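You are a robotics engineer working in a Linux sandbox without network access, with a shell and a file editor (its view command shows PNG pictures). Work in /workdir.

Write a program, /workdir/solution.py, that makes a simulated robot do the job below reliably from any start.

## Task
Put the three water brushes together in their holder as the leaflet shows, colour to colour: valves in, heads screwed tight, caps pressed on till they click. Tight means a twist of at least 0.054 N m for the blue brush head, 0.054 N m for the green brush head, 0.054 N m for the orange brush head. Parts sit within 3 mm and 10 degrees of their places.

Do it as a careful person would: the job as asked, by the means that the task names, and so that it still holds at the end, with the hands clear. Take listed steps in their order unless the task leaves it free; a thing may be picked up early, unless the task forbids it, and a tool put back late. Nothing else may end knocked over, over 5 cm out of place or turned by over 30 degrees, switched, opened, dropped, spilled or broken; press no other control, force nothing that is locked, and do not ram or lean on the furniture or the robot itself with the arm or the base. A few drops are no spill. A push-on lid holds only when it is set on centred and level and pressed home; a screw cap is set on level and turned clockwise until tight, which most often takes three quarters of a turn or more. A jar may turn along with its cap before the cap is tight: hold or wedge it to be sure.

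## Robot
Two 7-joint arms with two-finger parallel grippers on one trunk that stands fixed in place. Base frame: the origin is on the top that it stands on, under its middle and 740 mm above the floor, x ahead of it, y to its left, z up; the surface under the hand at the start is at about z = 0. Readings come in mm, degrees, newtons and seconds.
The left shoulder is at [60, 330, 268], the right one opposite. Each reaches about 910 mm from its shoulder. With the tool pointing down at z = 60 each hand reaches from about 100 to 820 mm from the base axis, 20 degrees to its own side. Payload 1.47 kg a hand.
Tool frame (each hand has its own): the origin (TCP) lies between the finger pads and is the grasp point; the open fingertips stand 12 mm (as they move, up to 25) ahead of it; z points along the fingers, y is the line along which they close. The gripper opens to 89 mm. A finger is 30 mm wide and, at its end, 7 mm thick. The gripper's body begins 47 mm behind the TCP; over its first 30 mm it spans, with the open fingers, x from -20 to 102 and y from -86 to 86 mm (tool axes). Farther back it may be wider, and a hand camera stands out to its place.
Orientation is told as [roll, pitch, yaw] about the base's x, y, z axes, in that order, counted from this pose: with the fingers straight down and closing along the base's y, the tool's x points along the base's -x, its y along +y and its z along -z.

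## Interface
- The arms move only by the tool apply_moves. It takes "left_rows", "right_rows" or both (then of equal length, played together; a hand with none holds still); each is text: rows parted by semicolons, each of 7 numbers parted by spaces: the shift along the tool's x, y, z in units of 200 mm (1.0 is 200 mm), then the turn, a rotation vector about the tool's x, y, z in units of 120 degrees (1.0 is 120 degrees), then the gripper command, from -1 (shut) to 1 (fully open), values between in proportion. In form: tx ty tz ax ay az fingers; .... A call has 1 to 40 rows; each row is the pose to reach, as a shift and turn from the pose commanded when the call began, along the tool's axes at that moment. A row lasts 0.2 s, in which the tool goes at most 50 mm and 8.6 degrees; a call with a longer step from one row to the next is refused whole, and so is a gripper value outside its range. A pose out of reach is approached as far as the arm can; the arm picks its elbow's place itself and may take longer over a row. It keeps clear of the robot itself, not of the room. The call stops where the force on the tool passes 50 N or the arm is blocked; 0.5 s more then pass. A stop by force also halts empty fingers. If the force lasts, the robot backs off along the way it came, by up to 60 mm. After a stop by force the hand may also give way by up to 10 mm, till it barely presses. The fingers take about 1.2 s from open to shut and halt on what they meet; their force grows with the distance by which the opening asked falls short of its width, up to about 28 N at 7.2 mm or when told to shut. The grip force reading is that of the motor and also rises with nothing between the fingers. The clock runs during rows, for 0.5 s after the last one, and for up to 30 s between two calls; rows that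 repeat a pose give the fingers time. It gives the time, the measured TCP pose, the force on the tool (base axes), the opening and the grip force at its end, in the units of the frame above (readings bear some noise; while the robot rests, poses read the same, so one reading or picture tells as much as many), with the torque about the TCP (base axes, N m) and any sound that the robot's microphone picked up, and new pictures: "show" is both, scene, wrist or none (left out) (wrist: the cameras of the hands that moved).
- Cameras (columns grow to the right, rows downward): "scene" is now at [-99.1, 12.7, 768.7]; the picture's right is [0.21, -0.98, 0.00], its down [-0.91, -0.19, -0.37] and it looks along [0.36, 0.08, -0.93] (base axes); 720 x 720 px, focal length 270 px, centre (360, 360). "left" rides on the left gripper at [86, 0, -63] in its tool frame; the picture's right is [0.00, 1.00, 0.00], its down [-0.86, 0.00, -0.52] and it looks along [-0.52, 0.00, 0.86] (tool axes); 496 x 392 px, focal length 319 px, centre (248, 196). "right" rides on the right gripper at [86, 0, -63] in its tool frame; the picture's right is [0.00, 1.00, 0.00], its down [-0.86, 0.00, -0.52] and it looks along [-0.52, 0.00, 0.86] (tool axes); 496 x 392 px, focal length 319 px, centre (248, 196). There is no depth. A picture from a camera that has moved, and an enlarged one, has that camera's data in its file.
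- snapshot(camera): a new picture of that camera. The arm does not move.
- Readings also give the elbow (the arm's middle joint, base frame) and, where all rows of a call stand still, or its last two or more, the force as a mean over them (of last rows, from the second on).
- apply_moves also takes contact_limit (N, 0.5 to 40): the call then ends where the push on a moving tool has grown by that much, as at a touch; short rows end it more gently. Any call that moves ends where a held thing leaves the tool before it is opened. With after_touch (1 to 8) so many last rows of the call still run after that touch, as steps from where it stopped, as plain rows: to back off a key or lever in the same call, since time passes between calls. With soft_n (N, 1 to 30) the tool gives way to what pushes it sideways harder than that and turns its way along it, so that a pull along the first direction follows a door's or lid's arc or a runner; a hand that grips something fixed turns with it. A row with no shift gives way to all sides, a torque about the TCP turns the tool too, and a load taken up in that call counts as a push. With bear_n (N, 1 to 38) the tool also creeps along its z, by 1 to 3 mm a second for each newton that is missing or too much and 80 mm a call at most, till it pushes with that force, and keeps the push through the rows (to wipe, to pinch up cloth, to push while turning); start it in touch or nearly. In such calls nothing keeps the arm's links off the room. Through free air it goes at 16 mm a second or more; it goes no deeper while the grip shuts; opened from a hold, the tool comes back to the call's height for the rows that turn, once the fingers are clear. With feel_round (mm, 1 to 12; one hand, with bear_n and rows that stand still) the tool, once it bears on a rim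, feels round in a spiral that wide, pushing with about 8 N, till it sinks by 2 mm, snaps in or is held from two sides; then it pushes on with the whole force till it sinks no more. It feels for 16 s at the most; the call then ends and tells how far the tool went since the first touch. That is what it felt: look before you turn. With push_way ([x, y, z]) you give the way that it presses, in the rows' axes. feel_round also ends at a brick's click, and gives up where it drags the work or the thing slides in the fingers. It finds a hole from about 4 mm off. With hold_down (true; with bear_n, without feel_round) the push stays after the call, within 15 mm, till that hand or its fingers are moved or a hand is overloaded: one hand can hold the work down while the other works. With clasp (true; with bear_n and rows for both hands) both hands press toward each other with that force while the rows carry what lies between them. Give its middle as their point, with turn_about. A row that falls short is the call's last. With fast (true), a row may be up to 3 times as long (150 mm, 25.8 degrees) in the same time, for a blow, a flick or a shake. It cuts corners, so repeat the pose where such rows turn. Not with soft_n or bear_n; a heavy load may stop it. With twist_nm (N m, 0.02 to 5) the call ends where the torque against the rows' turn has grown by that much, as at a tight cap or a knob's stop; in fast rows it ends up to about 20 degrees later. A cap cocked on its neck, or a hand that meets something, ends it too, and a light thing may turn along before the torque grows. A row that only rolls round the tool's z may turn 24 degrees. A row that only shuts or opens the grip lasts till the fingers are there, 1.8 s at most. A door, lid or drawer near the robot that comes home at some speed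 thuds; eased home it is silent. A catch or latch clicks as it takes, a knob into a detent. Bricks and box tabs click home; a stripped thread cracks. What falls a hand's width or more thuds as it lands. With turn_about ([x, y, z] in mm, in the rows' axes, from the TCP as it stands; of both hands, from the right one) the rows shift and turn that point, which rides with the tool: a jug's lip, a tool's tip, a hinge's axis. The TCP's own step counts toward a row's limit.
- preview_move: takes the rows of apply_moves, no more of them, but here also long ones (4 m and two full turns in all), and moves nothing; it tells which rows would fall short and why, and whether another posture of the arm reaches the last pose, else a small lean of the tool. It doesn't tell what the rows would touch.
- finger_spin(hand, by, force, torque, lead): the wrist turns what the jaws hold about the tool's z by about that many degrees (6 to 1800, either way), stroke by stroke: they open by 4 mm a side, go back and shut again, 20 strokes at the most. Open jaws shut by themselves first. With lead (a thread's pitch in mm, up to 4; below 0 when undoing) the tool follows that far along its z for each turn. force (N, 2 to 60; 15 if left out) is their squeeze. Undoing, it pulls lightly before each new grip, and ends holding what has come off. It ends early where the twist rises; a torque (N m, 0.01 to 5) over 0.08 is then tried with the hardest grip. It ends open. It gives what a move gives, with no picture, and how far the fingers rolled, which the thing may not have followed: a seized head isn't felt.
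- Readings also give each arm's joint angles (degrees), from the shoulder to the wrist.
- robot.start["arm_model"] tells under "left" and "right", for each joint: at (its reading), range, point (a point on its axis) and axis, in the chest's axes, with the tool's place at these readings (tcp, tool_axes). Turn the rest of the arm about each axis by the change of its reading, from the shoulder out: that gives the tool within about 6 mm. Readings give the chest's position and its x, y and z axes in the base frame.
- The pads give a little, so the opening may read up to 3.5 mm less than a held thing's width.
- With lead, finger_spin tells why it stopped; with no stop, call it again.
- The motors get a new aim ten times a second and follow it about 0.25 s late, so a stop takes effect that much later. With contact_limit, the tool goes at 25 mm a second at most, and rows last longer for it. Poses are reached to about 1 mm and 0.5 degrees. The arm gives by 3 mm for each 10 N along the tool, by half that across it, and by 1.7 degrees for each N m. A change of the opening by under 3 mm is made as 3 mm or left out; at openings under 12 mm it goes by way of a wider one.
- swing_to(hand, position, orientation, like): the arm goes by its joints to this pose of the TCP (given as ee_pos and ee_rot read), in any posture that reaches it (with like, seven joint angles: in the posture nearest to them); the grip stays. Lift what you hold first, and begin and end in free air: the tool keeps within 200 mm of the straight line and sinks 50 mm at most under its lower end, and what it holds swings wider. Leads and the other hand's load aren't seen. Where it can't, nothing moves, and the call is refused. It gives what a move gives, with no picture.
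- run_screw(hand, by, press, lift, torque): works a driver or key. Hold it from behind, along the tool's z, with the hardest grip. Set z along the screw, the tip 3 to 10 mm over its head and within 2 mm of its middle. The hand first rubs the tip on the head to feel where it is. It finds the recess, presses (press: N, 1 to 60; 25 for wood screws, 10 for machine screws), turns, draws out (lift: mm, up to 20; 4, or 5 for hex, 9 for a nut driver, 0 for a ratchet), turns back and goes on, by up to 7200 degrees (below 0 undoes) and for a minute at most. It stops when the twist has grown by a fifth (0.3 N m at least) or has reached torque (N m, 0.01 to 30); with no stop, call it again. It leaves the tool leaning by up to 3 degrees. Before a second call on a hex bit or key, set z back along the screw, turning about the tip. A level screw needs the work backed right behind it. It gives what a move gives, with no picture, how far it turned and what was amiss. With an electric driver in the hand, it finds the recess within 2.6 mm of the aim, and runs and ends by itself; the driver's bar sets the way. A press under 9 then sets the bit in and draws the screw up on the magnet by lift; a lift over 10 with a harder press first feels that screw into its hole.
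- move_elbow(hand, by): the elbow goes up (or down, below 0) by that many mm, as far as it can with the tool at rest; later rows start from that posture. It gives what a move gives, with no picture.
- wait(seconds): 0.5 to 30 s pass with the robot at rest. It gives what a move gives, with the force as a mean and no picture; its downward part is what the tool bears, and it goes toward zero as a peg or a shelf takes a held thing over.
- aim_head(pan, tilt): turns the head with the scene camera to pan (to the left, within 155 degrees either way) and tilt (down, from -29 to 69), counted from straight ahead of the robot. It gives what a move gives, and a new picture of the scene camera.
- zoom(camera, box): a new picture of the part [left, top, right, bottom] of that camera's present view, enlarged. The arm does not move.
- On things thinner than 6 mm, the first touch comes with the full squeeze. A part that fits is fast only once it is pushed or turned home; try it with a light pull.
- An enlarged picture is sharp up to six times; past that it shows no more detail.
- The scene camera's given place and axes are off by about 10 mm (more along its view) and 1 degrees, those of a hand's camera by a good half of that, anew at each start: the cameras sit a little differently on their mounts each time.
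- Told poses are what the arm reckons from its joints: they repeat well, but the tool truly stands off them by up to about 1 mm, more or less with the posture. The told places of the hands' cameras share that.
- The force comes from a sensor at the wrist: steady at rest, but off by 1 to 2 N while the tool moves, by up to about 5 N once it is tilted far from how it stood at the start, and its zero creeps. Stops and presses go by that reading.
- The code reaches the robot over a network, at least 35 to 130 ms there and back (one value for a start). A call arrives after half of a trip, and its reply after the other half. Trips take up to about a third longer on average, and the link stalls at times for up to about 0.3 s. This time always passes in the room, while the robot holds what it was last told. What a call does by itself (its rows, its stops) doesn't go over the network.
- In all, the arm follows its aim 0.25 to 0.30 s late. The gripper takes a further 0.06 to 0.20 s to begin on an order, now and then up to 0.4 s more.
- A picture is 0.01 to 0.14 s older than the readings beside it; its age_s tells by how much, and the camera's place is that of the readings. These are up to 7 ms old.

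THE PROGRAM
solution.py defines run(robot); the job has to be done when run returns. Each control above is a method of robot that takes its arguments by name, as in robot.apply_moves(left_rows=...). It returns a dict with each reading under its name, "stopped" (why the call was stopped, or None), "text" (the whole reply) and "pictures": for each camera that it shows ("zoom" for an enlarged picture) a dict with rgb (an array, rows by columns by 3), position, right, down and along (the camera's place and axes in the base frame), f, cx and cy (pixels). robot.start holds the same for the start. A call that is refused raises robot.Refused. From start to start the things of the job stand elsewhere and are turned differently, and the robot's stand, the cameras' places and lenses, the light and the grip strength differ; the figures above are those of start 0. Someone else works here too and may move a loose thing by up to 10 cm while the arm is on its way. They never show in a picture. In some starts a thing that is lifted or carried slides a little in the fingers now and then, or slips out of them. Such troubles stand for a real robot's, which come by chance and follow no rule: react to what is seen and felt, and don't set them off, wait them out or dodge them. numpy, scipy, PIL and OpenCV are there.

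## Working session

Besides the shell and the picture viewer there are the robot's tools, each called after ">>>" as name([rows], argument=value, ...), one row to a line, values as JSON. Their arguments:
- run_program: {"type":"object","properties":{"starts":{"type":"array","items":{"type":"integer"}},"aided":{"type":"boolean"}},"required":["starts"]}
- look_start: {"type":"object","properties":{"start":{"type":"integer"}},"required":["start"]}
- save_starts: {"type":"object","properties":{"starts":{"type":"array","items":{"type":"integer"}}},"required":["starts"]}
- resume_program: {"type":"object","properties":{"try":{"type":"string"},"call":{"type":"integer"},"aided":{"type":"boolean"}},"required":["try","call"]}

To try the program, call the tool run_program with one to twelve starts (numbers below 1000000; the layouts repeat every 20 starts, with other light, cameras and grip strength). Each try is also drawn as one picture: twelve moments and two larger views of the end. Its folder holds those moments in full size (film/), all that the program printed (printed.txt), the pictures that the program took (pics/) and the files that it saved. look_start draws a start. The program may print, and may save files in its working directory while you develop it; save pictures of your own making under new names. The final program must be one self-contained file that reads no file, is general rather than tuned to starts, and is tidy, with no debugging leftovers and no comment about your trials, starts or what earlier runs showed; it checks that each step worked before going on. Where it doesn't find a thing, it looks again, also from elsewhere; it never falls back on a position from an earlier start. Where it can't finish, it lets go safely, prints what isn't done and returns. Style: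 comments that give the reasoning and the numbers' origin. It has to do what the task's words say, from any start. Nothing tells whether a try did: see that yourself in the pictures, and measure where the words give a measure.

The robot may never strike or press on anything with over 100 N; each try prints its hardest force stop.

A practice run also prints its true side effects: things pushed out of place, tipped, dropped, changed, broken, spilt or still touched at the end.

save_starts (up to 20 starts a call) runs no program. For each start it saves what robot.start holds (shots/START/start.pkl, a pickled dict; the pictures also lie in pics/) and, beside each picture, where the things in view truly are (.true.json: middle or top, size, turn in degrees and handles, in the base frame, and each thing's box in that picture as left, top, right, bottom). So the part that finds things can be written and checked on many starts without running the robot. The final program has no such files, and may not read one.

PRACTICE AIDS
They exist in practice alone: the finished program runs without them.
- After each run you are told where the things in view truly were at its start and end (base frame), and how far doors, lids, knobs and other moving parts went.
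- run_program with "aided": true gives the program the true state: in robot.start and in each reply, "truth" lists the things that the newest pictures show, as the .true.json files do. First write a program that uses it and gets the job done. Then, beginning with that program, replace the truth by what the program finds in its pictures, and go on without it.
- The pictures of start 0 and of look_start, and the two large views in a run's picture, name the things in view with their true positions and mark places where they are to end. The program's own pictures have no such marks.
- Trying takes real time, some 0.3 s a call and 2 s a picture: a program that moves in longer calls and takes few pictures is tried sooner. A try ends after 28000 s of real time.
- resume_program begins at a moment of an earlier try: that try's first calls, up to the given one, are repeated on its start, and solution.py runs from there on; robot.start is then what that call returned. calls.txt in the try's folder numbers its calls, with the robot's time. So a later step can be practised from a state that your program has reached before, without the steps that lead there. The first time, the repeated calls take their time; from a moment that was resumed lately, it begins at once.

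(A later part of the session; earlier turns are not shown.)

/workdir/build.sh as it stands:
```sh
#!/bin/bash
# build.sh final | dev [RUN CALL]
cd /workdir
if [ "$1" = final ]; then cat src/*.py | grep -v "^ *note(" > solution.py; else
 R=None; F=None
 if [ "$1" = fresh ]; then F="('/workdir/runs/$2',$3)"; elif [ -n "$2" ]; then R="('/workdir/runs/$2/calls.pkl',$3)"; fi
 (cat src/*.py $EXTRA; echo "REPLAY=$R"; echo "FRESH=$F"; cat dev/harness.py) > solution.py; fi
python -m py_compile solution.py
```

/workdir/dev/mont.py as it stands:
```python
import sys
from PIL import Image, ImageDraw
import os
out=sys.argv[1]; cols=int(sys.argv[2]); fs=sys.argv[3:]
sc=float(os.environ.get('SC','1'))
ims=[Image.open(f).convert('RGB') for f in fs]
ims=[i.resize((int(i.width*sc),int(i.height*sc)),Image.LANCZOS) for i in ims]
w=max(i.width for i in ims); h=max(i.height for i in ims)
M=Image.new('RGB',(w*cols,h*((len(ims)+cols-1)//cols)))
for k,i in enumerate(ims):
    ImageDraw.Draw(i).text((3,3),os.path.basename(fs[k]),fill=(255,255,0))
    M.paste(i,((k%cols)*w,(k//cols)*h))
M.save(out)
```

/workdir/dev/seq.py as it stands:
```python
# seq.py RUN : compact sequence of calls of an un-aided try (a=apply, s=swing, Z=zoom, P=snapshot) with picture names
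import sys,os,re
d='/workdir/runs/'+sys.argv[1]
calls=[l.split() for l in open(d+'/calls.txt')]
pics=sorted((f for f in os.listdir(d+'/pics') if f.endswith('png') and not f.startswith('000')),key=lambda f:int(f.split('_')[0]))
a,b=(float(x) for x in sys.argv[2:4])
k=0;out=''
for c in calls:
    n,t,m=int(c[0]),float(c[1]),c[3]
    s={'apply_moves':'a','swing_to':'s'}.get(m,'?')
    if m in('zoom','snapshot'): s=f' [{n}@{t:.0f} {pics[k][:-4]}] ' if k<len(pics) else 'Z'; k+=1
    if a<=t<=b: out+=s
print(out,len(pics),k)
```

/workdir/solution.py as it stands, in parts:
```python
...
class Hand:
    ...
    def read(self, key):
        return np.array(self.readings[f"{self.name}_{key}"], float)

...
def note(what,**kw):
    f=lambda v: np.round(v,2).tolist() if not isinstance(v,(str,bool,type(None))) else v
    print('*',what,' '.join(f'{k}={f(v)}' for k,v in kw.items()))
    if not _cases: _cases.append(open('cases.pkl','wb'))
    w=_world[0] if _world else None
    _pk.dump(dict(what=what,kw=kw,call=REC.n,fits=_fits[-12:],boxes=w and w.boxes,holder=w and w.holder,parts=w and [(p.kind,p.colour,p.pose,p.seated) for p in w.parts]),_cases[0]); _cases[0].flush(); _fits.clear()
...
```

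>>> resume_program(try="034_start8674", call=246, aided=true)

```text
start 8674: the program ran to its end; ended at 840 s after 164 calls; force stops 0; side effects: none; picture: runs/038_start8674/film.png
truly, at the start (base frame, mm): blue brush barrel middle [190.0, 350.0, 8.0], turned -103.0 degrees; flow valve middle [86.0, 154.0, 9.0], turned -57.0 degrees; green brush barrel middle [295.0, 419.0, 8.0], turned -86.0 degrees; flow valve middle [319.0, 58.0, 9.0], turned -140.0 degrees; orange brush barrel middle [175.0, 299.0, 8.0], turned -97.0 degrees; flow valve middle [319.0, 158.0, 9.0], turned 15.0 degrees; blue brush head middle [112.0, -177.0, 8.0], turned -131.0 degrees; blue brush cap middle [397.0, 24.0, 10.0], turned 22.0 degrees; green brush head middle [147.0, 150.0, 8.0], turned -177.0 degrees; green brush cap middle [151.0, 41.0, 10.0], turned 85.0 degrees; orange brush head middle [201.0, -215.0, 8.0], turned -109.0 degrees; orange brush cap middle [158.0, 198.0, 10.0], turned 15.0 degrees; water brush leaflet middle [531.0, 189.0, 133.0], turned -90.0 degrees; peg board middle [245.0, -75.0, 11.0], turned -90.0 degrees
truly, at the end (base frame, mm): blue brush barrel middle [190.0, 350.0, 8.0], turned -103.0 degrees; flow valve middle [86.0, 154.0, 9.0], turned -57.0 degrees; green brush barrel middle [330.0, 349.0, 8.0], turned -180.0 degrees; flow valve middle [319.0, 58.0, 9.0], turned -140.0 degrees; orange brush barrel middle [265.0, 82.0, 56.0], turned -180.0 degrees; flow valve middle [319.0, 158.0, 9.0], turned 15.0 degrees; blue brush head middle [112.0, -177.0, 8.0], turned -131.0 degrees; blue brush cap middle [397.0, 24.0, 10.0], turned 22.0 degrees; green brush head middle [430.0, -150.0, 8.0], turned 0.0 degrees;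 green brush cap middle [151.0, 41.0, 10.0], turned 85.0 degrees; orange brush head middle [201.0, -215.0, 8.0], turned -109.0 degrees; orange brush cap middle [158.0, 198.0, 10.0], turned 15.0 degrees
Traceback (most recent call last):
<run_path>._Enough
cpu 96 MB 398
```

```bash
cd /workdir; grep "orange barrel\|Setback" runs/038_start8674/log.txt | cut -c1-130
```

```text
* inspect orange barrel support=0.51
* inspect orange barrel support=0.6
* look orange barrel support=[0.61] moved=[2.69, 1.52, 0.88] turned=[0.49, -2.5, -0.53]
* stack orange barrel by=left support=0.98 moved=[0.85, 0.38, 0.24] turned=[-0.04, 0.02, 0.52]
* stack orange barrel by=left support=0.81 moved=[0.05, -0.02, -0.09] turned=[-0.02, -0.0, -0.06]
* stack orange barrel by=right support=0.3 moved=[0.09, -0.3, 0.34] turned=[-0.0, 0.0, -0.17]
* in hand orange barrel n=1 support=0.65 moved=[-0.0, -0.16, 1.19] turned=[-0.03, 0.0, -0.03]
* stack orange barrel by=left support=0.79 moved=[0.1, 0.08, 0.15] turned=[-0.02, 0.01, 0.04]
* stack orange barrel by=right support=0.28 moved=[0.36, -0.26, 0.28] turned=[0.0, 0.01, 0.09]
* in hand orange barrel n=1 support=0.62 moved=[-0.0, -0.09, 0.09] turned=[0.03, 0.0, -0.03]
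* peck orange barrel offset=[0.0, 0.0] height=33.23 heard=
* peck orange barrel offset=[1.0, 0.0] height=1.63 heard=
* seated orange barrel height=-2.36 support=0.66 off=[0.51, -0.2] tilt=0.26
Done: orange barrel
```

```bash
cd /workdir; ./build.sh final; python dev/seq.py 034_start5900 0 3000 | sed -E 's/a{20,}/<<LONG>>/g' | grep -oE '(\[[^]]*\][ as]*){7}<<LONG>>[as]*( *\[[^]]*\][ as]*){2}' | head -4 | cut -c1-420
```

```text
[724@1330 777_zoom] aasa [729@1336 783_zoom]  [730@1336 784_zoom] a [732@1337 786_zoom]  [733@1338 787_zoom] aaasaaaassaa [746@1357 800_zoom] a [748@1358 802_zoom] <<LONG>>sss [800@1476 855_zoom] ssassssssaa [812@1497 868_zoom] a 
[814@1498 870_zoom] aaaaaaaaassssssssssssa [837@1529 893_zoom] a [839@1531 895_zoom] aass [844@1538 900_zoom]  [845@1539 901_zoom] a [847@1541 903_zoom]  [848@1542 904_zoom] <<LONG>>saaaasssssaa [881@1592 938_zoom] a [883@1593 940_zoom] 
[964@1761 1023_zoom] aaas [969@1769 1028_zoom]  [970@1769 1029_zoom] a [972@1770 1031_zoom]  [973@1771 1032_zoom] aaaaaaaaasaaassassaa [994@1808 1053_zoom] a [996@1809 1055_zoom] <<LONG>>ssas [1049@1932 1110_zoom] sasssa [1056@1946 1117_zoom] a 
```

```bash
cd /workdir; python dev/seq.py 034_start5900 480 900 | sed -E 's/@[0-9]+//g; s/_zoom//g' | cut -c1-1800
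```

```text
aasaaaasss [225 260] assa [230 265] asasa [236 272] a [238 274] aaaaaaaasssssssssa [257 294] a [259 296] aasa [264 301]  [265 302] a [267 304]  [268 305] aaasaaasss [279 317] sasssa [286 324] a [288 326] aaaaaaassssssssa [305 344] a [307 346] aa [310 349] a [312 352] aaaaaaaaaaaaaaaaaaaaaaaaaaaaaaaaaaaaaaaaaaaaaaaaa [362 404] aaaaaaaaaaaaaaaaaaaaaaaaaaaaaaaaaaaaaaaaa [404 447] aaaaaaaaaaaaaaaaaaaaaaaaaaaaaaaaaaaaaaaaassssssaaaasssss [461 507] sa [464 510] asssa 176 176
```

```bash
cd /workdir/runs/034_start5900/pics; SC=0.75 python /workdir/dev/mont.py /workdir/pics/m.png 4 324_zoom.png 326_zoom.png 344_zoom.png 346_zoom.png 349_zoom.png 352_zoom.png 404_zoom.png 447_zoom.png; cat 352_zoom.json
```

```text
{"position": [264.1, 216.8, 101.8], "right": [1.0, 0.0011, -0.0002], "down": [0.0005, -0.2359, 0.9718], "along": [0.0011, -0.9718, -0.2359], "f": 703.1, "cx": 242.5, "cy": 239.0, "age_s": 0.042}
```

View /workdir/pics/m.png

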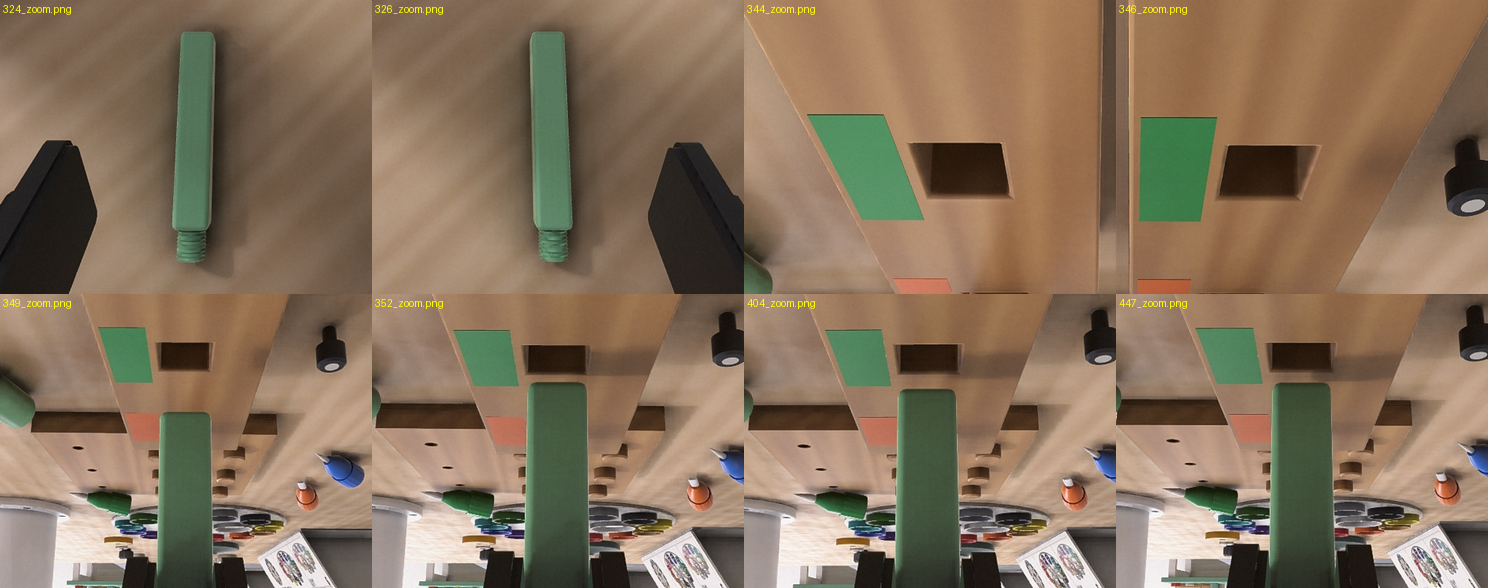

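```bash
cd /workdir; ./build.sh final; awk 'length>120' solution.py; grep -c "note(\|truth\|open(\|pickle\|_Enough" solution.py; cp solution.py dev/final_3.py; diff dev/final_2.py solution.py
```

```text
0
272a273,276
>     def beside_flanges(self, points):
>         """How far points lie, seen from above, outside the flanges on which the arms stand."""
>         return np.min([np.linalg.norm(points[..., :2] - p[:2], axis=-1) for p in self.pedestals], 0) - 64
> 
274,276c278,279
<         gaps = [(self.walls - points[..., :2]).min(-1), self.box_distance(points)]
<         gaps += [np.maximum(np.linalg.norm(points[..., :2] - p[:2], axis=-1) - 64, points[..., 2] - 20)
<                  for p in self.pedestals]  # the flanges on which the arms stand
---
>         gaps = [(self.walls - points[..., :2]).min(-1), self.box_distance(points),
>                 np.maximum(self.beside_flanges(points), points[..., 2] - 20)]
481a485,486
>         # On wood, which is at about 0.8, a pale orange part stands out only by being a quarter lighter.
>         maps["light orange"] = maps["pale orange"] * ramp(light, 0.87, 1.02)
810a816,817
>         if shape.pieces[0][0] == "pale orange":
>             cues.append(([("light orange", corners) for _, corners in cues[0][0]], self.low, 1.0))
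1320a1328,1329
>             # A part that rises close by an arm's flange gets turned in the fingers, so it is drawn off aslant.
>             cost += 6 * (world.beside_flanges(body[:, :3] + 20 * ways[k]).min() < 17)
1788c1797,1798
<         if support < THERE:
---
>         # The sides of a part that has swung in that plane still fit, for up to 0.4; a head shows little in any case.
>         if support < (THERE if part.kind == "head" else 0.44):
```

>>> run_program(starts=[12014,13021,14043,15065,16087,17109,18133,19155,20177,21200], aided=false)

```text
start 12014: the program ran to its end; ended at 1826 s after 1017 calls; force stops 0; side effects: none; picture: runs/039_start12014/film.png
truly, at the start (base frame, mm): blue brush barrel middle [190.0, 350.0, 8.0], turned -103.0 degrees; flow valve middle [86.0, 154.0, 9.0], turned -57.0 degrees; green brush barrel middle [295.0, 419.0, 8.0], turned -86.0 degrees; flow valve middle [319.0, 58.0, 9.0], turned -140.0 degrees; orange brush barrel middle [175.0, 299.0, 8.0], turned -97.0 degrees; flow valve middle [319.0, 158.0, 9.0], turned 15.0 degrees; blue brush cap middle [397.0, 24.0, 10.0], turned 22.0 degrees; green brush head middle [147.0, 150.0, 8.0], turned -177.0 degrees; green brush cap middle [151.0, 41.0, 10.0], turned 85.0 degrees; orange brush cap middle [158.0, 198.0, 10.0], turned 15.0 degrees; water brush leaflet middle [531.0, 189.0, 133.0], turned -90.0 degrees; peg board middle [245.0, -75.0, 11.0], turned -90.0 degrees
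truly, at the end (base frame, mm): blue brush barrel middle [265.0, 198.0, 56.0], turned -180.0 degrees; flow valve middle [265.0, 197.0, 104.0], turned -57.0 degrees; green brush barrel middle [265.0, 140.0, 56.0], turned 179.0 degrees; flow valve middle [265.0, 82.0, 104.0], turned -113.0 degrees; orange brush barrel middle [265.0, 82.0, 56.0], turned 0.0 degrees; flow valve middle [265.0, 140.0, 104.0], turned -87.0 degrees; blue brush head middle [265.0, 198.0, 120.0], turned -95.0 degrees; blue brush cap middle [265.0, 198.0, 133.0], turned -44.0 degrees; green brush head middle [265.0, 140.0, 120.0], turned -108.0 degrees; green brush cap middle [265.0, 140.0, 133.0], turned -28.0 degrees; orange brush head middle [265.0, 82.0, 120.0], turned -167.0 degrees; orange brush cap middle [265.0, 82.0, 133.0], turned -69.0 degrees
Done: orange barrel
Done: green barrel
Done: blue barrel
Done: valve of the orange brush
Done: valve of the green brush
Done: valve of the blue brush
Done: orange head
Done: green head
Done: blue head
Setback: the orange cap is not seen well in the fingers
Done: orange cap
Done: green cap
Done: blue cap
All three brushes are put together.

start 13021: the program ran to its end; ended at 1736 s after 931 calls; force stops 0; side effects: none; picture: runs/039_start13021/film.png
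truly, at the start (base frame, mm): blue brush barrel middle [326.0, 306.0, 8.0], turned -83.0 degrees; flow valve middle [354.0, 45.0, 9.0], turned 37.0 degrees; green brush barrel middle [299.0, 379.0, 8.0], turned -86.0 degrees; flow valve middle [387.0, 74.0, 9.0], turned 41.0 degrees; orange brush barrel middle [412.0, 210.0, 8.0], turned -58.0 degrees; flow valve middle [448.0, 27.0, 9.0], turned 66.0 degrees; blue brush head middle [189.0, -120.0, 12.0], turned 71.0 degrees; blue brush cap middle [176.0, -150.0, 10.0], turned -78.0 degrees; green brush head middle [157.0, -9.0, 8.0], turned -39.0 degrees; green brush cap middle [342.0, -23.0, 18.0], turned -21.0 degrees; orange brush head middle [423.0, -121.0, 8.0], turned 25.0 degrees; orange brush cap middle [238.0, 210.0, 10.0], turned -177.0 degrees; water brush leaflet middle [590.0, 156.0, 133.0], turned -91.0 degrees; peg board middle [284.0, -120.0, 11.0], turned -89.0 degrees
truly, at the end (base frame, mm): blue brush barrel middle [315.0, 148.0, 56.0], turned 180.0 degrees; flow valve middle [316.0, 148.0, 104.0], turned -55.0 degrees; green brush barrel middle [315.0, 90.0, 56.0], turned -180.0 degrees; flow valve middle [316.0, 90.0, 104.0], turned 87.0 degrees; orange brush barrel middle [315.0, 32.0, 56.0], turned 180.0 degrees; flow valve middle [315.0, 32.0, 104.0], turned -63.0 degrees; blue brush head middle [315.0, 148.0, 120.0], turned 22.0 degrees; blue brush cap middle [315.0, 148.0, 133.0], turned -44.0 degrees; green brush head middle [315.0, 90.0, 120.0], turned -11.0 degrees; green brush cap middle [315.0, 90.0, 133.0], turned -37.0 degrees; orange brush head middle [315.0, 32.0, 120.0], turned -167.0 degrees; orange brush cap middle [315.0, 32.0, 133.0], turned -131.0 degrees
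Done: orange barrel
Done: green barrel
Done: blue barrel
Done: valve of the orange brush
Done: valve of the green brush
Done: valve of the blue brush
Done: orange head
Done: green head
Done: blue head
Done: orange cap
Done: green cap
Done: blue cap
All three brushes are put together.

start 14043: the program ran to its end; ended at 1489 s after 869 calls; force stops 0; side effects: none; picture: runs/039_start14043/film.png
truly, at the start (base frame, mm): blue brush barrel middle [246.0, 353.0, 8.0], turned -105.0 degrees; flow valve middle [125.0, -71.0, 9.0], turned 113.0 degrees; green brush barrel middle [446.0, 338.0, 8.0], turned -101.0 degrees; flow valve middle [441.0, -99.0, 9.0], turned 78.0 degrees; orange brush barrel middle [285.0, 279.0, 8.0], turned -119.0 degrees; flow valve middle [177.0, 71.0, 9.0], turned -27.0 degrees; blue brush head middle [217.0, -36.0, 8.0], turned 18.0 degrees; blue brush cap middle [265.0, -194.0, 10.0], turned 47.0 degrees; green brush head middle [198.0, 4.0, 8.0], turned -60.0 degrees; green brush cap middle [410.0, 68.0, 10.0], turned 15.0 degrees; orange brush head middle [449.0, 20.0, 8.0], turned -177.0 degrees; orange brush cap middle [294.0, 235.0, 10.0], turned 35.0 degrees; water brush leaflet middle [610.0, 68.0, 133.0], turned -84.0 degrees; peg board middle [335.0, -86.0, 11.0], turned -89.0 degrees
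truly, at the end (base frame, mm): blue brush barrel middle [365.0, 198.0, 56.0], turned 179.0 degrees; flow valve middle [365.0, 140.0, 104.0], turned 132.0 degrees; green brush barrel middle [365.0, 140.0, 56.0], turned 180.0 degrees; orange brush barrel middle [365.0, 82.0, 56.0], turned -91.0 degrees; flow valve middle [366.0, 198.0, 104.0], turned -100.0 degrees; blue brush head middle [365.0, 198.0, 120.0], turned -52.0 degrees; blue brush cap middle [365.0, 198.0, 133.0], turned -12.0 degrees; green brush head middle [365.0, 140.0, 120.0], turned 111.0 degrees; green brush cap middle [365.0, 140.0, 133.0], turned -28.0 degrees; orange brush head middle [365.0, 82.0, 120.0], turned -171.0 degrees; orange brush cap middle [365.0, 82.0, 133.0], turned -80.0 degrees
Done: orange barrel
Done: green barrel
Done: blue barrel
Done: valve of the orange brush
Done: valve of the green brush
Done: valve of the blue brush
Done: orange head
Done: green head
Done: blue head
Done: orange cap
Done: green cap
Done: blue cap
All three brushes are put together.

start 15065: the program ran to its end; ended at 1784 s after 981 calls; force stops 0; side effects: none; picture: runs/039_start15065/film.png
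truly, at the start (base frame, mm): blue brush barrel middle [358.0, 343.0, 8.0], turned -93.0 degrees; flow valve middle [230.0, 343.0, 9.0], turned -148.0 degrees; green brush barrel middle [443.0, 432.0, 8.0], turned -75.0 degrees; flow valve middle [329.0, 100.0, 9.0], turned 161.0 degrees; orange brush barrel middle [358.0, 298.0, 8.0], turned -88.0 degrees; flow valve middle [132.0, -87.0, 9.0], turned 6.0 degrees; blue brush head middle [208.0, -54.0, 8.0], turned -154.0 degrees; blue brush cap middle [299.0, 213.0, 10.0], turned 92.0 degrees; green brush head middle [380.0, -52.0, 22.0], turned -51.0 degrees; green brush cap middle [469.0, -182.0, 10.0], turned 4.0 degrees; orange brush head middle [442.0, -171.0, 8.0], turned 161.0 degrees; orange brush cap middle [226.0, 67.0, 10.0], turned -166.0 degrees; peg board middle [345.0, -114.0, 11.0], turned -89.0 degrees; water brush leaflet middle [604.0, 30.0, 133.0], turned -91.0 degrees; palette disc middle [385.0, -378.0, 18.0], turned -90.0 degrees
truly, at the end (base frame, mm): blue brush barrel middle [365.0, 198.0, 56.0], turned -180.0 degrees; flow valve middle [365.0, 81.0, 104.0], turned -148.0 degrees; green brush barrel middle [365.0, 140.0, 56.0], turned 180.0 degrees; flow valve middle [365.0, 198.0, 104.0], turned 140.0 degrees; orange brush barrel middle [365.0, 82.0, 56.0], turned -1.0 degrees; flow valve middle [366.0, 140.0, 104.0], turned -71.0 degrees; blue brush head middle [365.0, 198.0, 120.0], turned -51.0 degrees; blue brush cap middle [365.0, 198.0, 133.0], turned 99.0 degrees; green brush head middle [365.0, 140.0, 120.0], turned -10.0 degrees; green brush cap middle [365.0, 140.0, 133.0], turned -64.0 degrees; orange brush head middle [365.0, 82.0, 120.0], turned -157.0 degrees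; orange brush cap middle [365.0, 82.0, 133.0], turned -162.0 degrees
Done: orange barrel
Done: green barrel
Done: blue barrel
Done: valve of the orange brush
Done: valve of the green brush
Setback: the valve of the blue brush has slipped out of the fingers
Done: valve of the blue brush
Done: orange head
Done: green head
Done: blue head
Done: orange cap
Done: green cap
Done: blue cap
All three brushes are put together.

start 16087: the program ran to its end; ended at 1674 s after 948 calls; force stops 0; side effects: none; picture: runs/039_start16087/film.png
truly, at the start (base frame, mm): blue brush barrel middle [185.0, 212.0, 8.0], turned -98.0 degrees; flow valve middle [315.0, -13.0, 15.0], turned -28.0 degrees; green brush barrel middle [160.0, 276.0, 8.0], turned -66.0 degrees; flow valve middle [234.0, 13.0, 9.0], turned -57.0 degrees; orange brush barrel middle [393.0, 250.0, 8.0], turned -91.0 degrees; flow valve middle [455.0, 0.0, 9.0], turned 30.0 degrees; blue brush cap middle [256.0, -42.0, 24.0], turned -24.0 degrees; green brush head middle [414.0, 130.0, 8.0], turned -169.0 degrees; orange brush head middle [435.0, -77.0, 8.0], turned 52.0 degrees; orange brush cap middle [373.0, 195.0, 10.0], turned -83.0 degrees; peg board middle [293.0, -122.0, 11.0], turned -93.0 degrees; water brush leaflet middle [587.0, 164.0, 133.0], turned -92.0 degrees; palette disc middle [335.0, -428.0, 18.0], turned -90.0 degrees
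truly, at the end (base frame, mm): blue brush barrel middle [315.0, 148.0, 56.0], turned -180.0 degrees; flow valve middle [315.0, 148.0, 104.0], turned 44.0 degrees; green brush barrel middle [315.0, 90.0, 56.0], turned 179.0 degrees; flow valve middle [315.0, 32.0, 104.0], turned 67.0 degrees; orange brush barrel middle [315.0, 32.0, 56.0], turned 0.0 degrees; flow valve middle [315.0, 90.0, 104.0], turned 107.0 degrees; blue brush head middle [315.0, 148.0, 120.0], turned -51.0 degrees; blue brush cap middle [315.0, 148.0, 133.0], turned -47.0 degrees; green brush head middle [315.0, 90.0, 120.0], turned -51.0 degrees; green brush cap middle [315.0, 90.0, 133.0], turned -98.0 degrees; orange brush head middle [315.0, 32.0, 120.0], turned -130.0 degrees; orange brush cap middle [315.0, 32.0, 133.0], turned 51.0 degrees
Done: orange barrel
Done: green barrel
Done: blue barrel
Done: valve of the orange brush
Done: valve of the green brush
Done: valve of the blue brush
Done: orange head
Done: green head
Done: blue head
Done: orange cap
Done: green cap
Done: blue cap
All three brushes are put together.

start 17109: the program ran to its end; ended at 1529 s after 879 calls; force stops 0; side effects: none; picture: runs/039_start17109/film.png
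truly, at the start (base frame, mm): blue brush barrel middle [289.0, 349.0, 8.0], turned -106.0 degrees; flow valve middle [419.0, 262.0, 9.0], turned 101.0 degrees; green brush barrel middle [473.0, 378.0, 8.0], turned -103.0 degrees; flow valve middle [451.0, 155.0, 9.0], turned -87.0 degrees; orange brush barrel middle [343.0, 298.0, 8.0], turned -86.0 degrees; flow valve middle [359.0, 31.0, 12.0], turned 168.0 degrees; blue brush head middle [206.0, 50.0, 8.0], turned -156.0 degrees; blue brush cap middle [413.0, 108.0, 10.0], turned -11.0 degrees; green brush head middle [324.0, 243.0, 8.0], turned -90.0 degrees; green brush cap middle [490.0, 41.0, 10.0], turned 27.0 degrees; orange brush head middle [354.0, -186.0, 8.0], turned -135.0 degrees; orange brush cap middle [239.0, 201.0, 10.0], turned -83.0 degrees; water brush leaflet middle [642.0, 56.0, 133.0], turned -92.0 degrees; peg board middle [345.0, -75.0, 11.0], turned -90.0 degrees
truly, at the end (base frame, mm): blue brush barrel middle [365.0, 198.0, 56.0], turned 179.0 degrees; flow valve middle [365.0, 82.0, 104.0], turned 35.0 degrees; green brush barrel middle [365.0, 140.0, 56.0], turned 179.0 degrees; flow valve middle [365.0, 140.0, 104.0], turned -37.0 degrees; orange brush barrel middle [365.0, 82.0, 56.0], turned -2.0 degrees; flow valve middle [365.0, 198.0, 104.0], turned -107.0 degrees; blue brush head middle [365.0, 198.0, 120.0], turned -51.0 degrees; blue brush cap middle [365.0, 198.0, 133.0], turned -39.0 degrees; green brush head middle [365.0, 140.0, 120.0], turned -163.0 degrees; green brush cap middle [365.0, 140.0, 133.0], turned -48.0 degrees; orange brush head middle [365.0, 82.0, 120.0], turned -152.0 degrees; orange brush cap middle [365.0, 82.0, 133.0], turned -159.0 degrees
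Done: orange barrel
Done: green barrel
Done: blue barrel
Done: valve of the orange brush
Done: valve of the green brush
Done: valve of the blue brush
Done: orange head
Done: green head
Setback: the robot refused swing_to: it found no way there; nothing moved
Done: blue head
Done: orange cap
Done: green cap
Done: blue cap
All three brushes are put together.

start 18133: the program ran to its end; ended at 2046 s after 1152 calls; force stops 0; side effects: none; picture: runs/039_start18133/film.png
truly, at the start (base frame, mm): blue brush barrel middle [310.0, 343.0, 8.0], turned -99.0 degrees; flow valve middle [267.0, 207.0, 9.0], turned -110.0 degrees; green brush barrel middle [352.0, 415.0, 8.0], turned -99.0 degrees; flow valve middle [452.0, 211.0, 9.0], turned -68.0 degrees; orange brush barrel middle [412.0, 285.0, 8.0], turned -100.0 degrees; flow valve middle [267.0, -192.0, 9.0], turned 58.0 degrees; blue brush head middle [238.0, 89.0, 8.0], turned 35.0 degrees; blue brush cap middle [208.0, 43.0, 10.0], turned -60.0 degrees; green brush head middle [472.0, 108.0, 8.0], turned 69.0 degrees; green brush cap middle [420.0, 85.0, 10.0], turned 98.0 degrees; orange brush head middle [319.0, 110.0, 8.0], turned 23.0 degrees; orange brush cap middle [207.0, 157.0, 10.0], turned 4.0 degrees; water brush leaflet middle [618.0, 125.0, 133.0], turned -91.0 degrees; peg board middle [345.0, -75.0, 11.0], turned -90.0 degrees
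truly, at the end (base frame, mm): blue brush barrel middle [365.0, 198.0, 56.0], turned 180.0 degrees; flow valve middle [365.0, 81.0, 104.0], turned -18.0 degrees; green brush barrel middle [365.0, 140.0, 56.0], turned -180.0 degrees; flow valve middle [366.0, 140.0, 104.0], turned 176.0 degrees; orange brush barrel middle [365.0, 82.0, 56.0], turned 0.0 degrees; blue brush head middle [365.0, 198.0, 120.0], turned -58.0 degrees; blue brush cap middle [365.0, 198.0, 133.0], turned -28.0 degrees; green brush head middle [365.0, 140.0, 120.0], turned -9.0 degrees; green brush cap middle [365.0, 140.0, 133.0], turned 126.0 degrees; orange brush head middle [365.0, 82.0, 120.0], turned 174.0 degrees; orange brush cap middle [365.0, 82.0, 133.0], turned -128.0 degrees
Setback: the fingers met something on their way to the green head
Setback: the fingers met something on their way to the green head
Done: orange barrel
Done: green barrel
Done: blue barrel
Setback: the valve of the orange brush has slipped out of the fingers
Done: valve of the orange brush
Done: valve of the green brush
Done: valve of the blue brush
Done: orange head
Done: green head
Done: blue head
Setback: the orange cap is not seen well in the fingers
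Done: orange cap
Done: green cap
Done: blue cap
All three brushes are put together.

start 19155: the program ran to its end; ended at 1911 s after 1071 calls; force stops 0; side effects: none; picture: runs/039_start19155/film.png
truly, at the start (base frame, mm): blue brush barrel middle [239.0, 255.0, 8.0], turned -93.0 degrees; flow valve middle [433.0, -164.0, 9.0], turned -73.0 degrees; green brush barrel middle [273.0, 417.0, 8.0], turned -64.0 degrees; flow valve middle [360.0, -65.0, 9.0], turned 60.0 degrees; orange brush barrel middle [273.0, 329.0, 8.0], turned -116.0 degrees; flow valve middle [436.0, 85.0, 9.0], turned -12.0 degrees; blue brush head middle [412.0, 183.0, 8.0], turned -168.0 degrees; blue brush cap middle [455.0, 164.0, 10.0], turned -172.0 degrees; green brush head middle [197.0, -47.0, 22.0], turned 143.0 degrees; green brush cap middle [322.0, 132.0, 10.0], turned -15.0 degrees; orange brush head middle [221.0, 186.0, 8.0], turned -140.0 degrees; orange brush cap middle [113.0, -104.0, 10.0], turned -148.0 degrees; water brush leaflet middle [609.0, 186.0, 133.0], turned -90.0 degrees; peg board middle [229.0, -47.0, 11.0], turned -114.0 degrees
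truly, at the end (base frame, mm): blue brush barrel middle [365.0, 198.0, 56.0], turned 180.0 degrees; green brush barrel middle [365.0, 140.0, 56.0], turned 179.0 degrees; orange brush barrel middle [365.0, 82.0, 56.0], turned -90.0 degrees; blue brush head middle [365.0, 198.0, 120.0], turned -49.0 degrees; blue brush cap middle [365.0, 198.0, 133.0], turned -11.0 degrees; green brush head middle [365.0, 140.0, 120.0], turned 93.0 degrees; green brush cap middle [365.0, 140.0, 133.0], turned -140.0 degrees; orange brush head middle [365.0, 82.0, 120.0], turned -114.0 degrees; orange brush cap middle [365.0, 82.0, 133.0], turned -149.0 degrees
Done: orange barrel
Done: green barrel
Done: blue barrel
Done: valve of the orange brush
Setback: the valve of the green brush has slipped out of the fingers
Done: valve of the green brush
Done: valve of the blue brush
Done: orange head
Done: green head
Done: blue head
Done: orange cap
Done: green cap
Setback: the fingers did not shut on the blue cap as they should
Done: blue cap
All three brushes are put together.

start 20177: the program ran to its end; ended at 1854 s after 986 calls; force stops 0; side effects: none; picture: runs/039_start20177/film.png
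truly, at the start (base frame, mm): blue brush barrel middle [351.0, 346.0, 8.0], turned -81.0 degrees; flow valve middle [326.0, 238.0, 9.0], turned 10.0 degrees; green brush barrel middle [404.0, 443.0, 8.0], turned -73.0 degrees; flow valve middle [229.0, 78.0, 9.0], turned 43.0 degrees; orange brush barrel middle [322.0, 283.0, 8.0], turned -76.0 degrees; flow valve middle [177.0, 61.0, 9.0], turned 90.0 degrees; blue brush head middle [278.0, 62.0, 8.0], turned 6.0 degrees; blue brush cap middle [262.0, 200.0, 10.0], turned -53.0 degrees; green brush head middle [432.0, 251.0, 8.0], turned 36.0 degrees; green brush cap middle [437.0, 171.0, 10.0], turned 120.0 degrees; orange brush cap middle [308.0, 164.0, 10.0], turned 107.0 degrees; water brush leaflet middle [582.0, 82.0, 133.0], turned -88.0 degrees; peg board middle [315.0, -85.0, 11.0], turned -86.0 degrees
truly, at the end (base frame, mm): blue brush barrel middle [365.0, 198.0, 56.0], turned 178.0 degrees; flow valve middle [365.0, 82.0, 104.0], turned -80.0 degrees; green brush barrel middle [365.0, 140.0, 56.0], turned 180.0 degrees; flow valve middle [365.0, 139.0, 104.0], turned 80.0 degrees; orange brush barrel middle [365.0, 82.0, 56.0], turned -1.0 degrees; flow valve middle [365.0, 198.0, 104.0], turned 103.0 degrees; blue brush head middle [365.0, 198.0, 120.0], turned -37.0 degrees; blue brush cap middle [365.0, 198.0, 133.0], turned 110.0 degrees; green brush head middle [365.0, 139.0, 120.0], turned 76.0 degrees; green brush cap middle [366.0, 139.0, 133.0], turned 111.0 degrees; orange brush head middle [365.0, 82.0, 120.0], turned -169.0 degrees; orange brush cap middle [365.0, 82.0, 133.0], turned -147.0 degrees
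Done: orange barrel
Done: green barrel
Done: blue barrel
Done: valve of the orange brush
Done: valve of the green brush
Done: valve of the blue brush
Done: orange head
Done: green head
Done: blue head
Done: orange cap
Done: green cap
Done: blue cap
All three brushes are put together.

start 21200: the program ran to its end; ended at 2078 s after 1067 calls; force stops 0; side effects: none; picture: runs/039_start21200/film.png
truly, at the start (base frame, mm): blue brush barrel middle [120.0, 201.0, 8.0], turned -74.0 degrees; flow valve middle [79.0, -19.0, 9.0], turned 126.0 degrees; green brush barrel middle [263.0, 361.0, 8.0], turned -78.0 degrees; flow valve middle [326.0, 46.0, 9.0], turned -53.0 degrees; orange brush barrel middle [311.0, 247.0, 8.0], turned -76.0 degrees; flow valve middle [61.0, -76.0, 9.0], turned -156.0 degrees; blue brush head middle [143.0, -76.0, 8.0], turned -44.0 degrees; blue brush cap middle [212.0, 137.0, 10.0], turned 35.0 degrees; green brush cap middle [167.0, 3.0, 10.0], turned -167.0 degrees; orange brush head middle [382.0, -213.0, 8.0], turned -158.0 degrees; orange brush cap middle [161.0, 123.0, 10.0], turned -146.0 degrees; water brush leaflet middle [498.0, 149.0, 133.0], turned -83.0 degrees; peg board middle [245.0, -122.0, 11.0], turned -91.0 degrees
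truly, at the end (base frame, mm): blue brush barrel middle [265.0, 148.0, 56.0], turned -90.0 degrees; flow valve middle [265.0, 149.0, 104.0], turned 36.0 degrees; green brush barrel middle [265.0, 90.0, 56.0], turned 180.0 degrees; flow valve middle [265.0, 32.0, 104.0], turned -19.0 degrees; orange brush barrel middle [265.0, 32.0, 56.0], turned -180.0 degrees; flow valve middle [265.0, 90.0, 104.0], turned -164.0 degrees; blue brush head middle [265.0, 148.0, 120.0], turned -30.0 degrees; blue brush cap middle [265.0, 148.0, 133.0], turned -29.0 degrees; green brush head middle [265.0, 90.0, 120.0], turned 10.0 degrees; green brush cap middle [265.0, 90.0, 133.0], turned -129.0 degrees; orange brush head middle [265.0, 32.0, 120.0], turned -128.0 degrees; orange brush cap middle [265.0, 32.0, 133.0], turned -148.0 degrees
Done: orange barrel
Done: green barrel
Done: blue barrel
Done: valve of the orange brush
Done: valve of the green brush
Done: valve of the blue brush
Done: orange head
Done: green head
Done: blue head
Done: orange cap
Done: green cap
Done: blue cap
All three brushes are put together.
```

```bash
cd /workdir && cmp solution.py dev/final_3.py && echo same && python3 -c "import ast;ast.parse(open('solution.py').read());print('parses')" && wc -l solution.py && grep -nE "truth|open\(|pickle|\.true" solution.py; ls runs | tail -12
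```

```text
same
parses
2141 solution.py
036_start8674
038_start8674
039_start12014
039_start13021
039_start14043
039_start15065
039_start16087
039_start17109
039_start18133
039_start19155
039_start20177
039_start21200
```

View /workdir/runs/039_start19155/film.png

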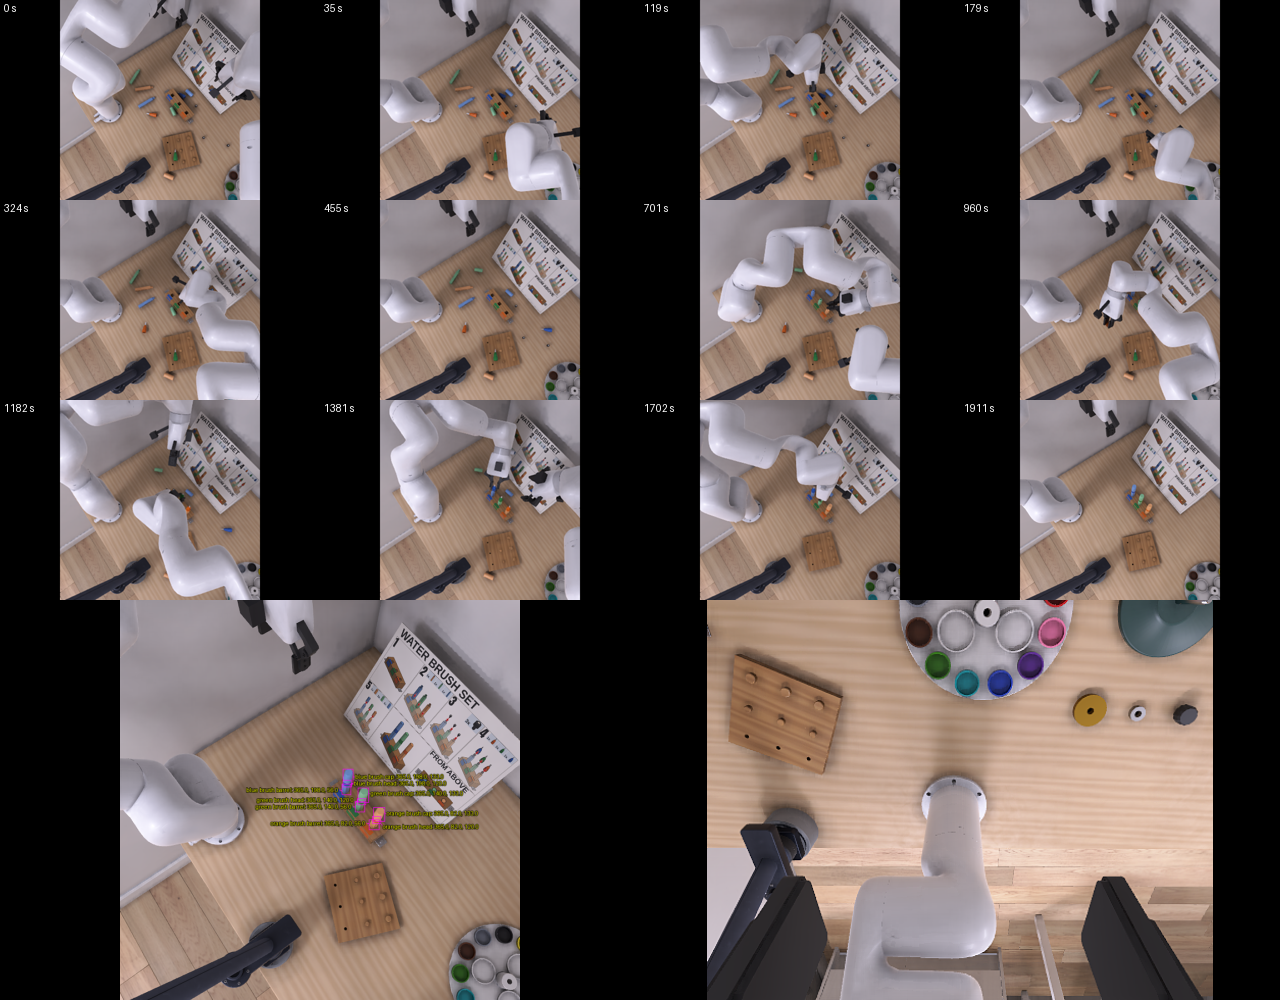

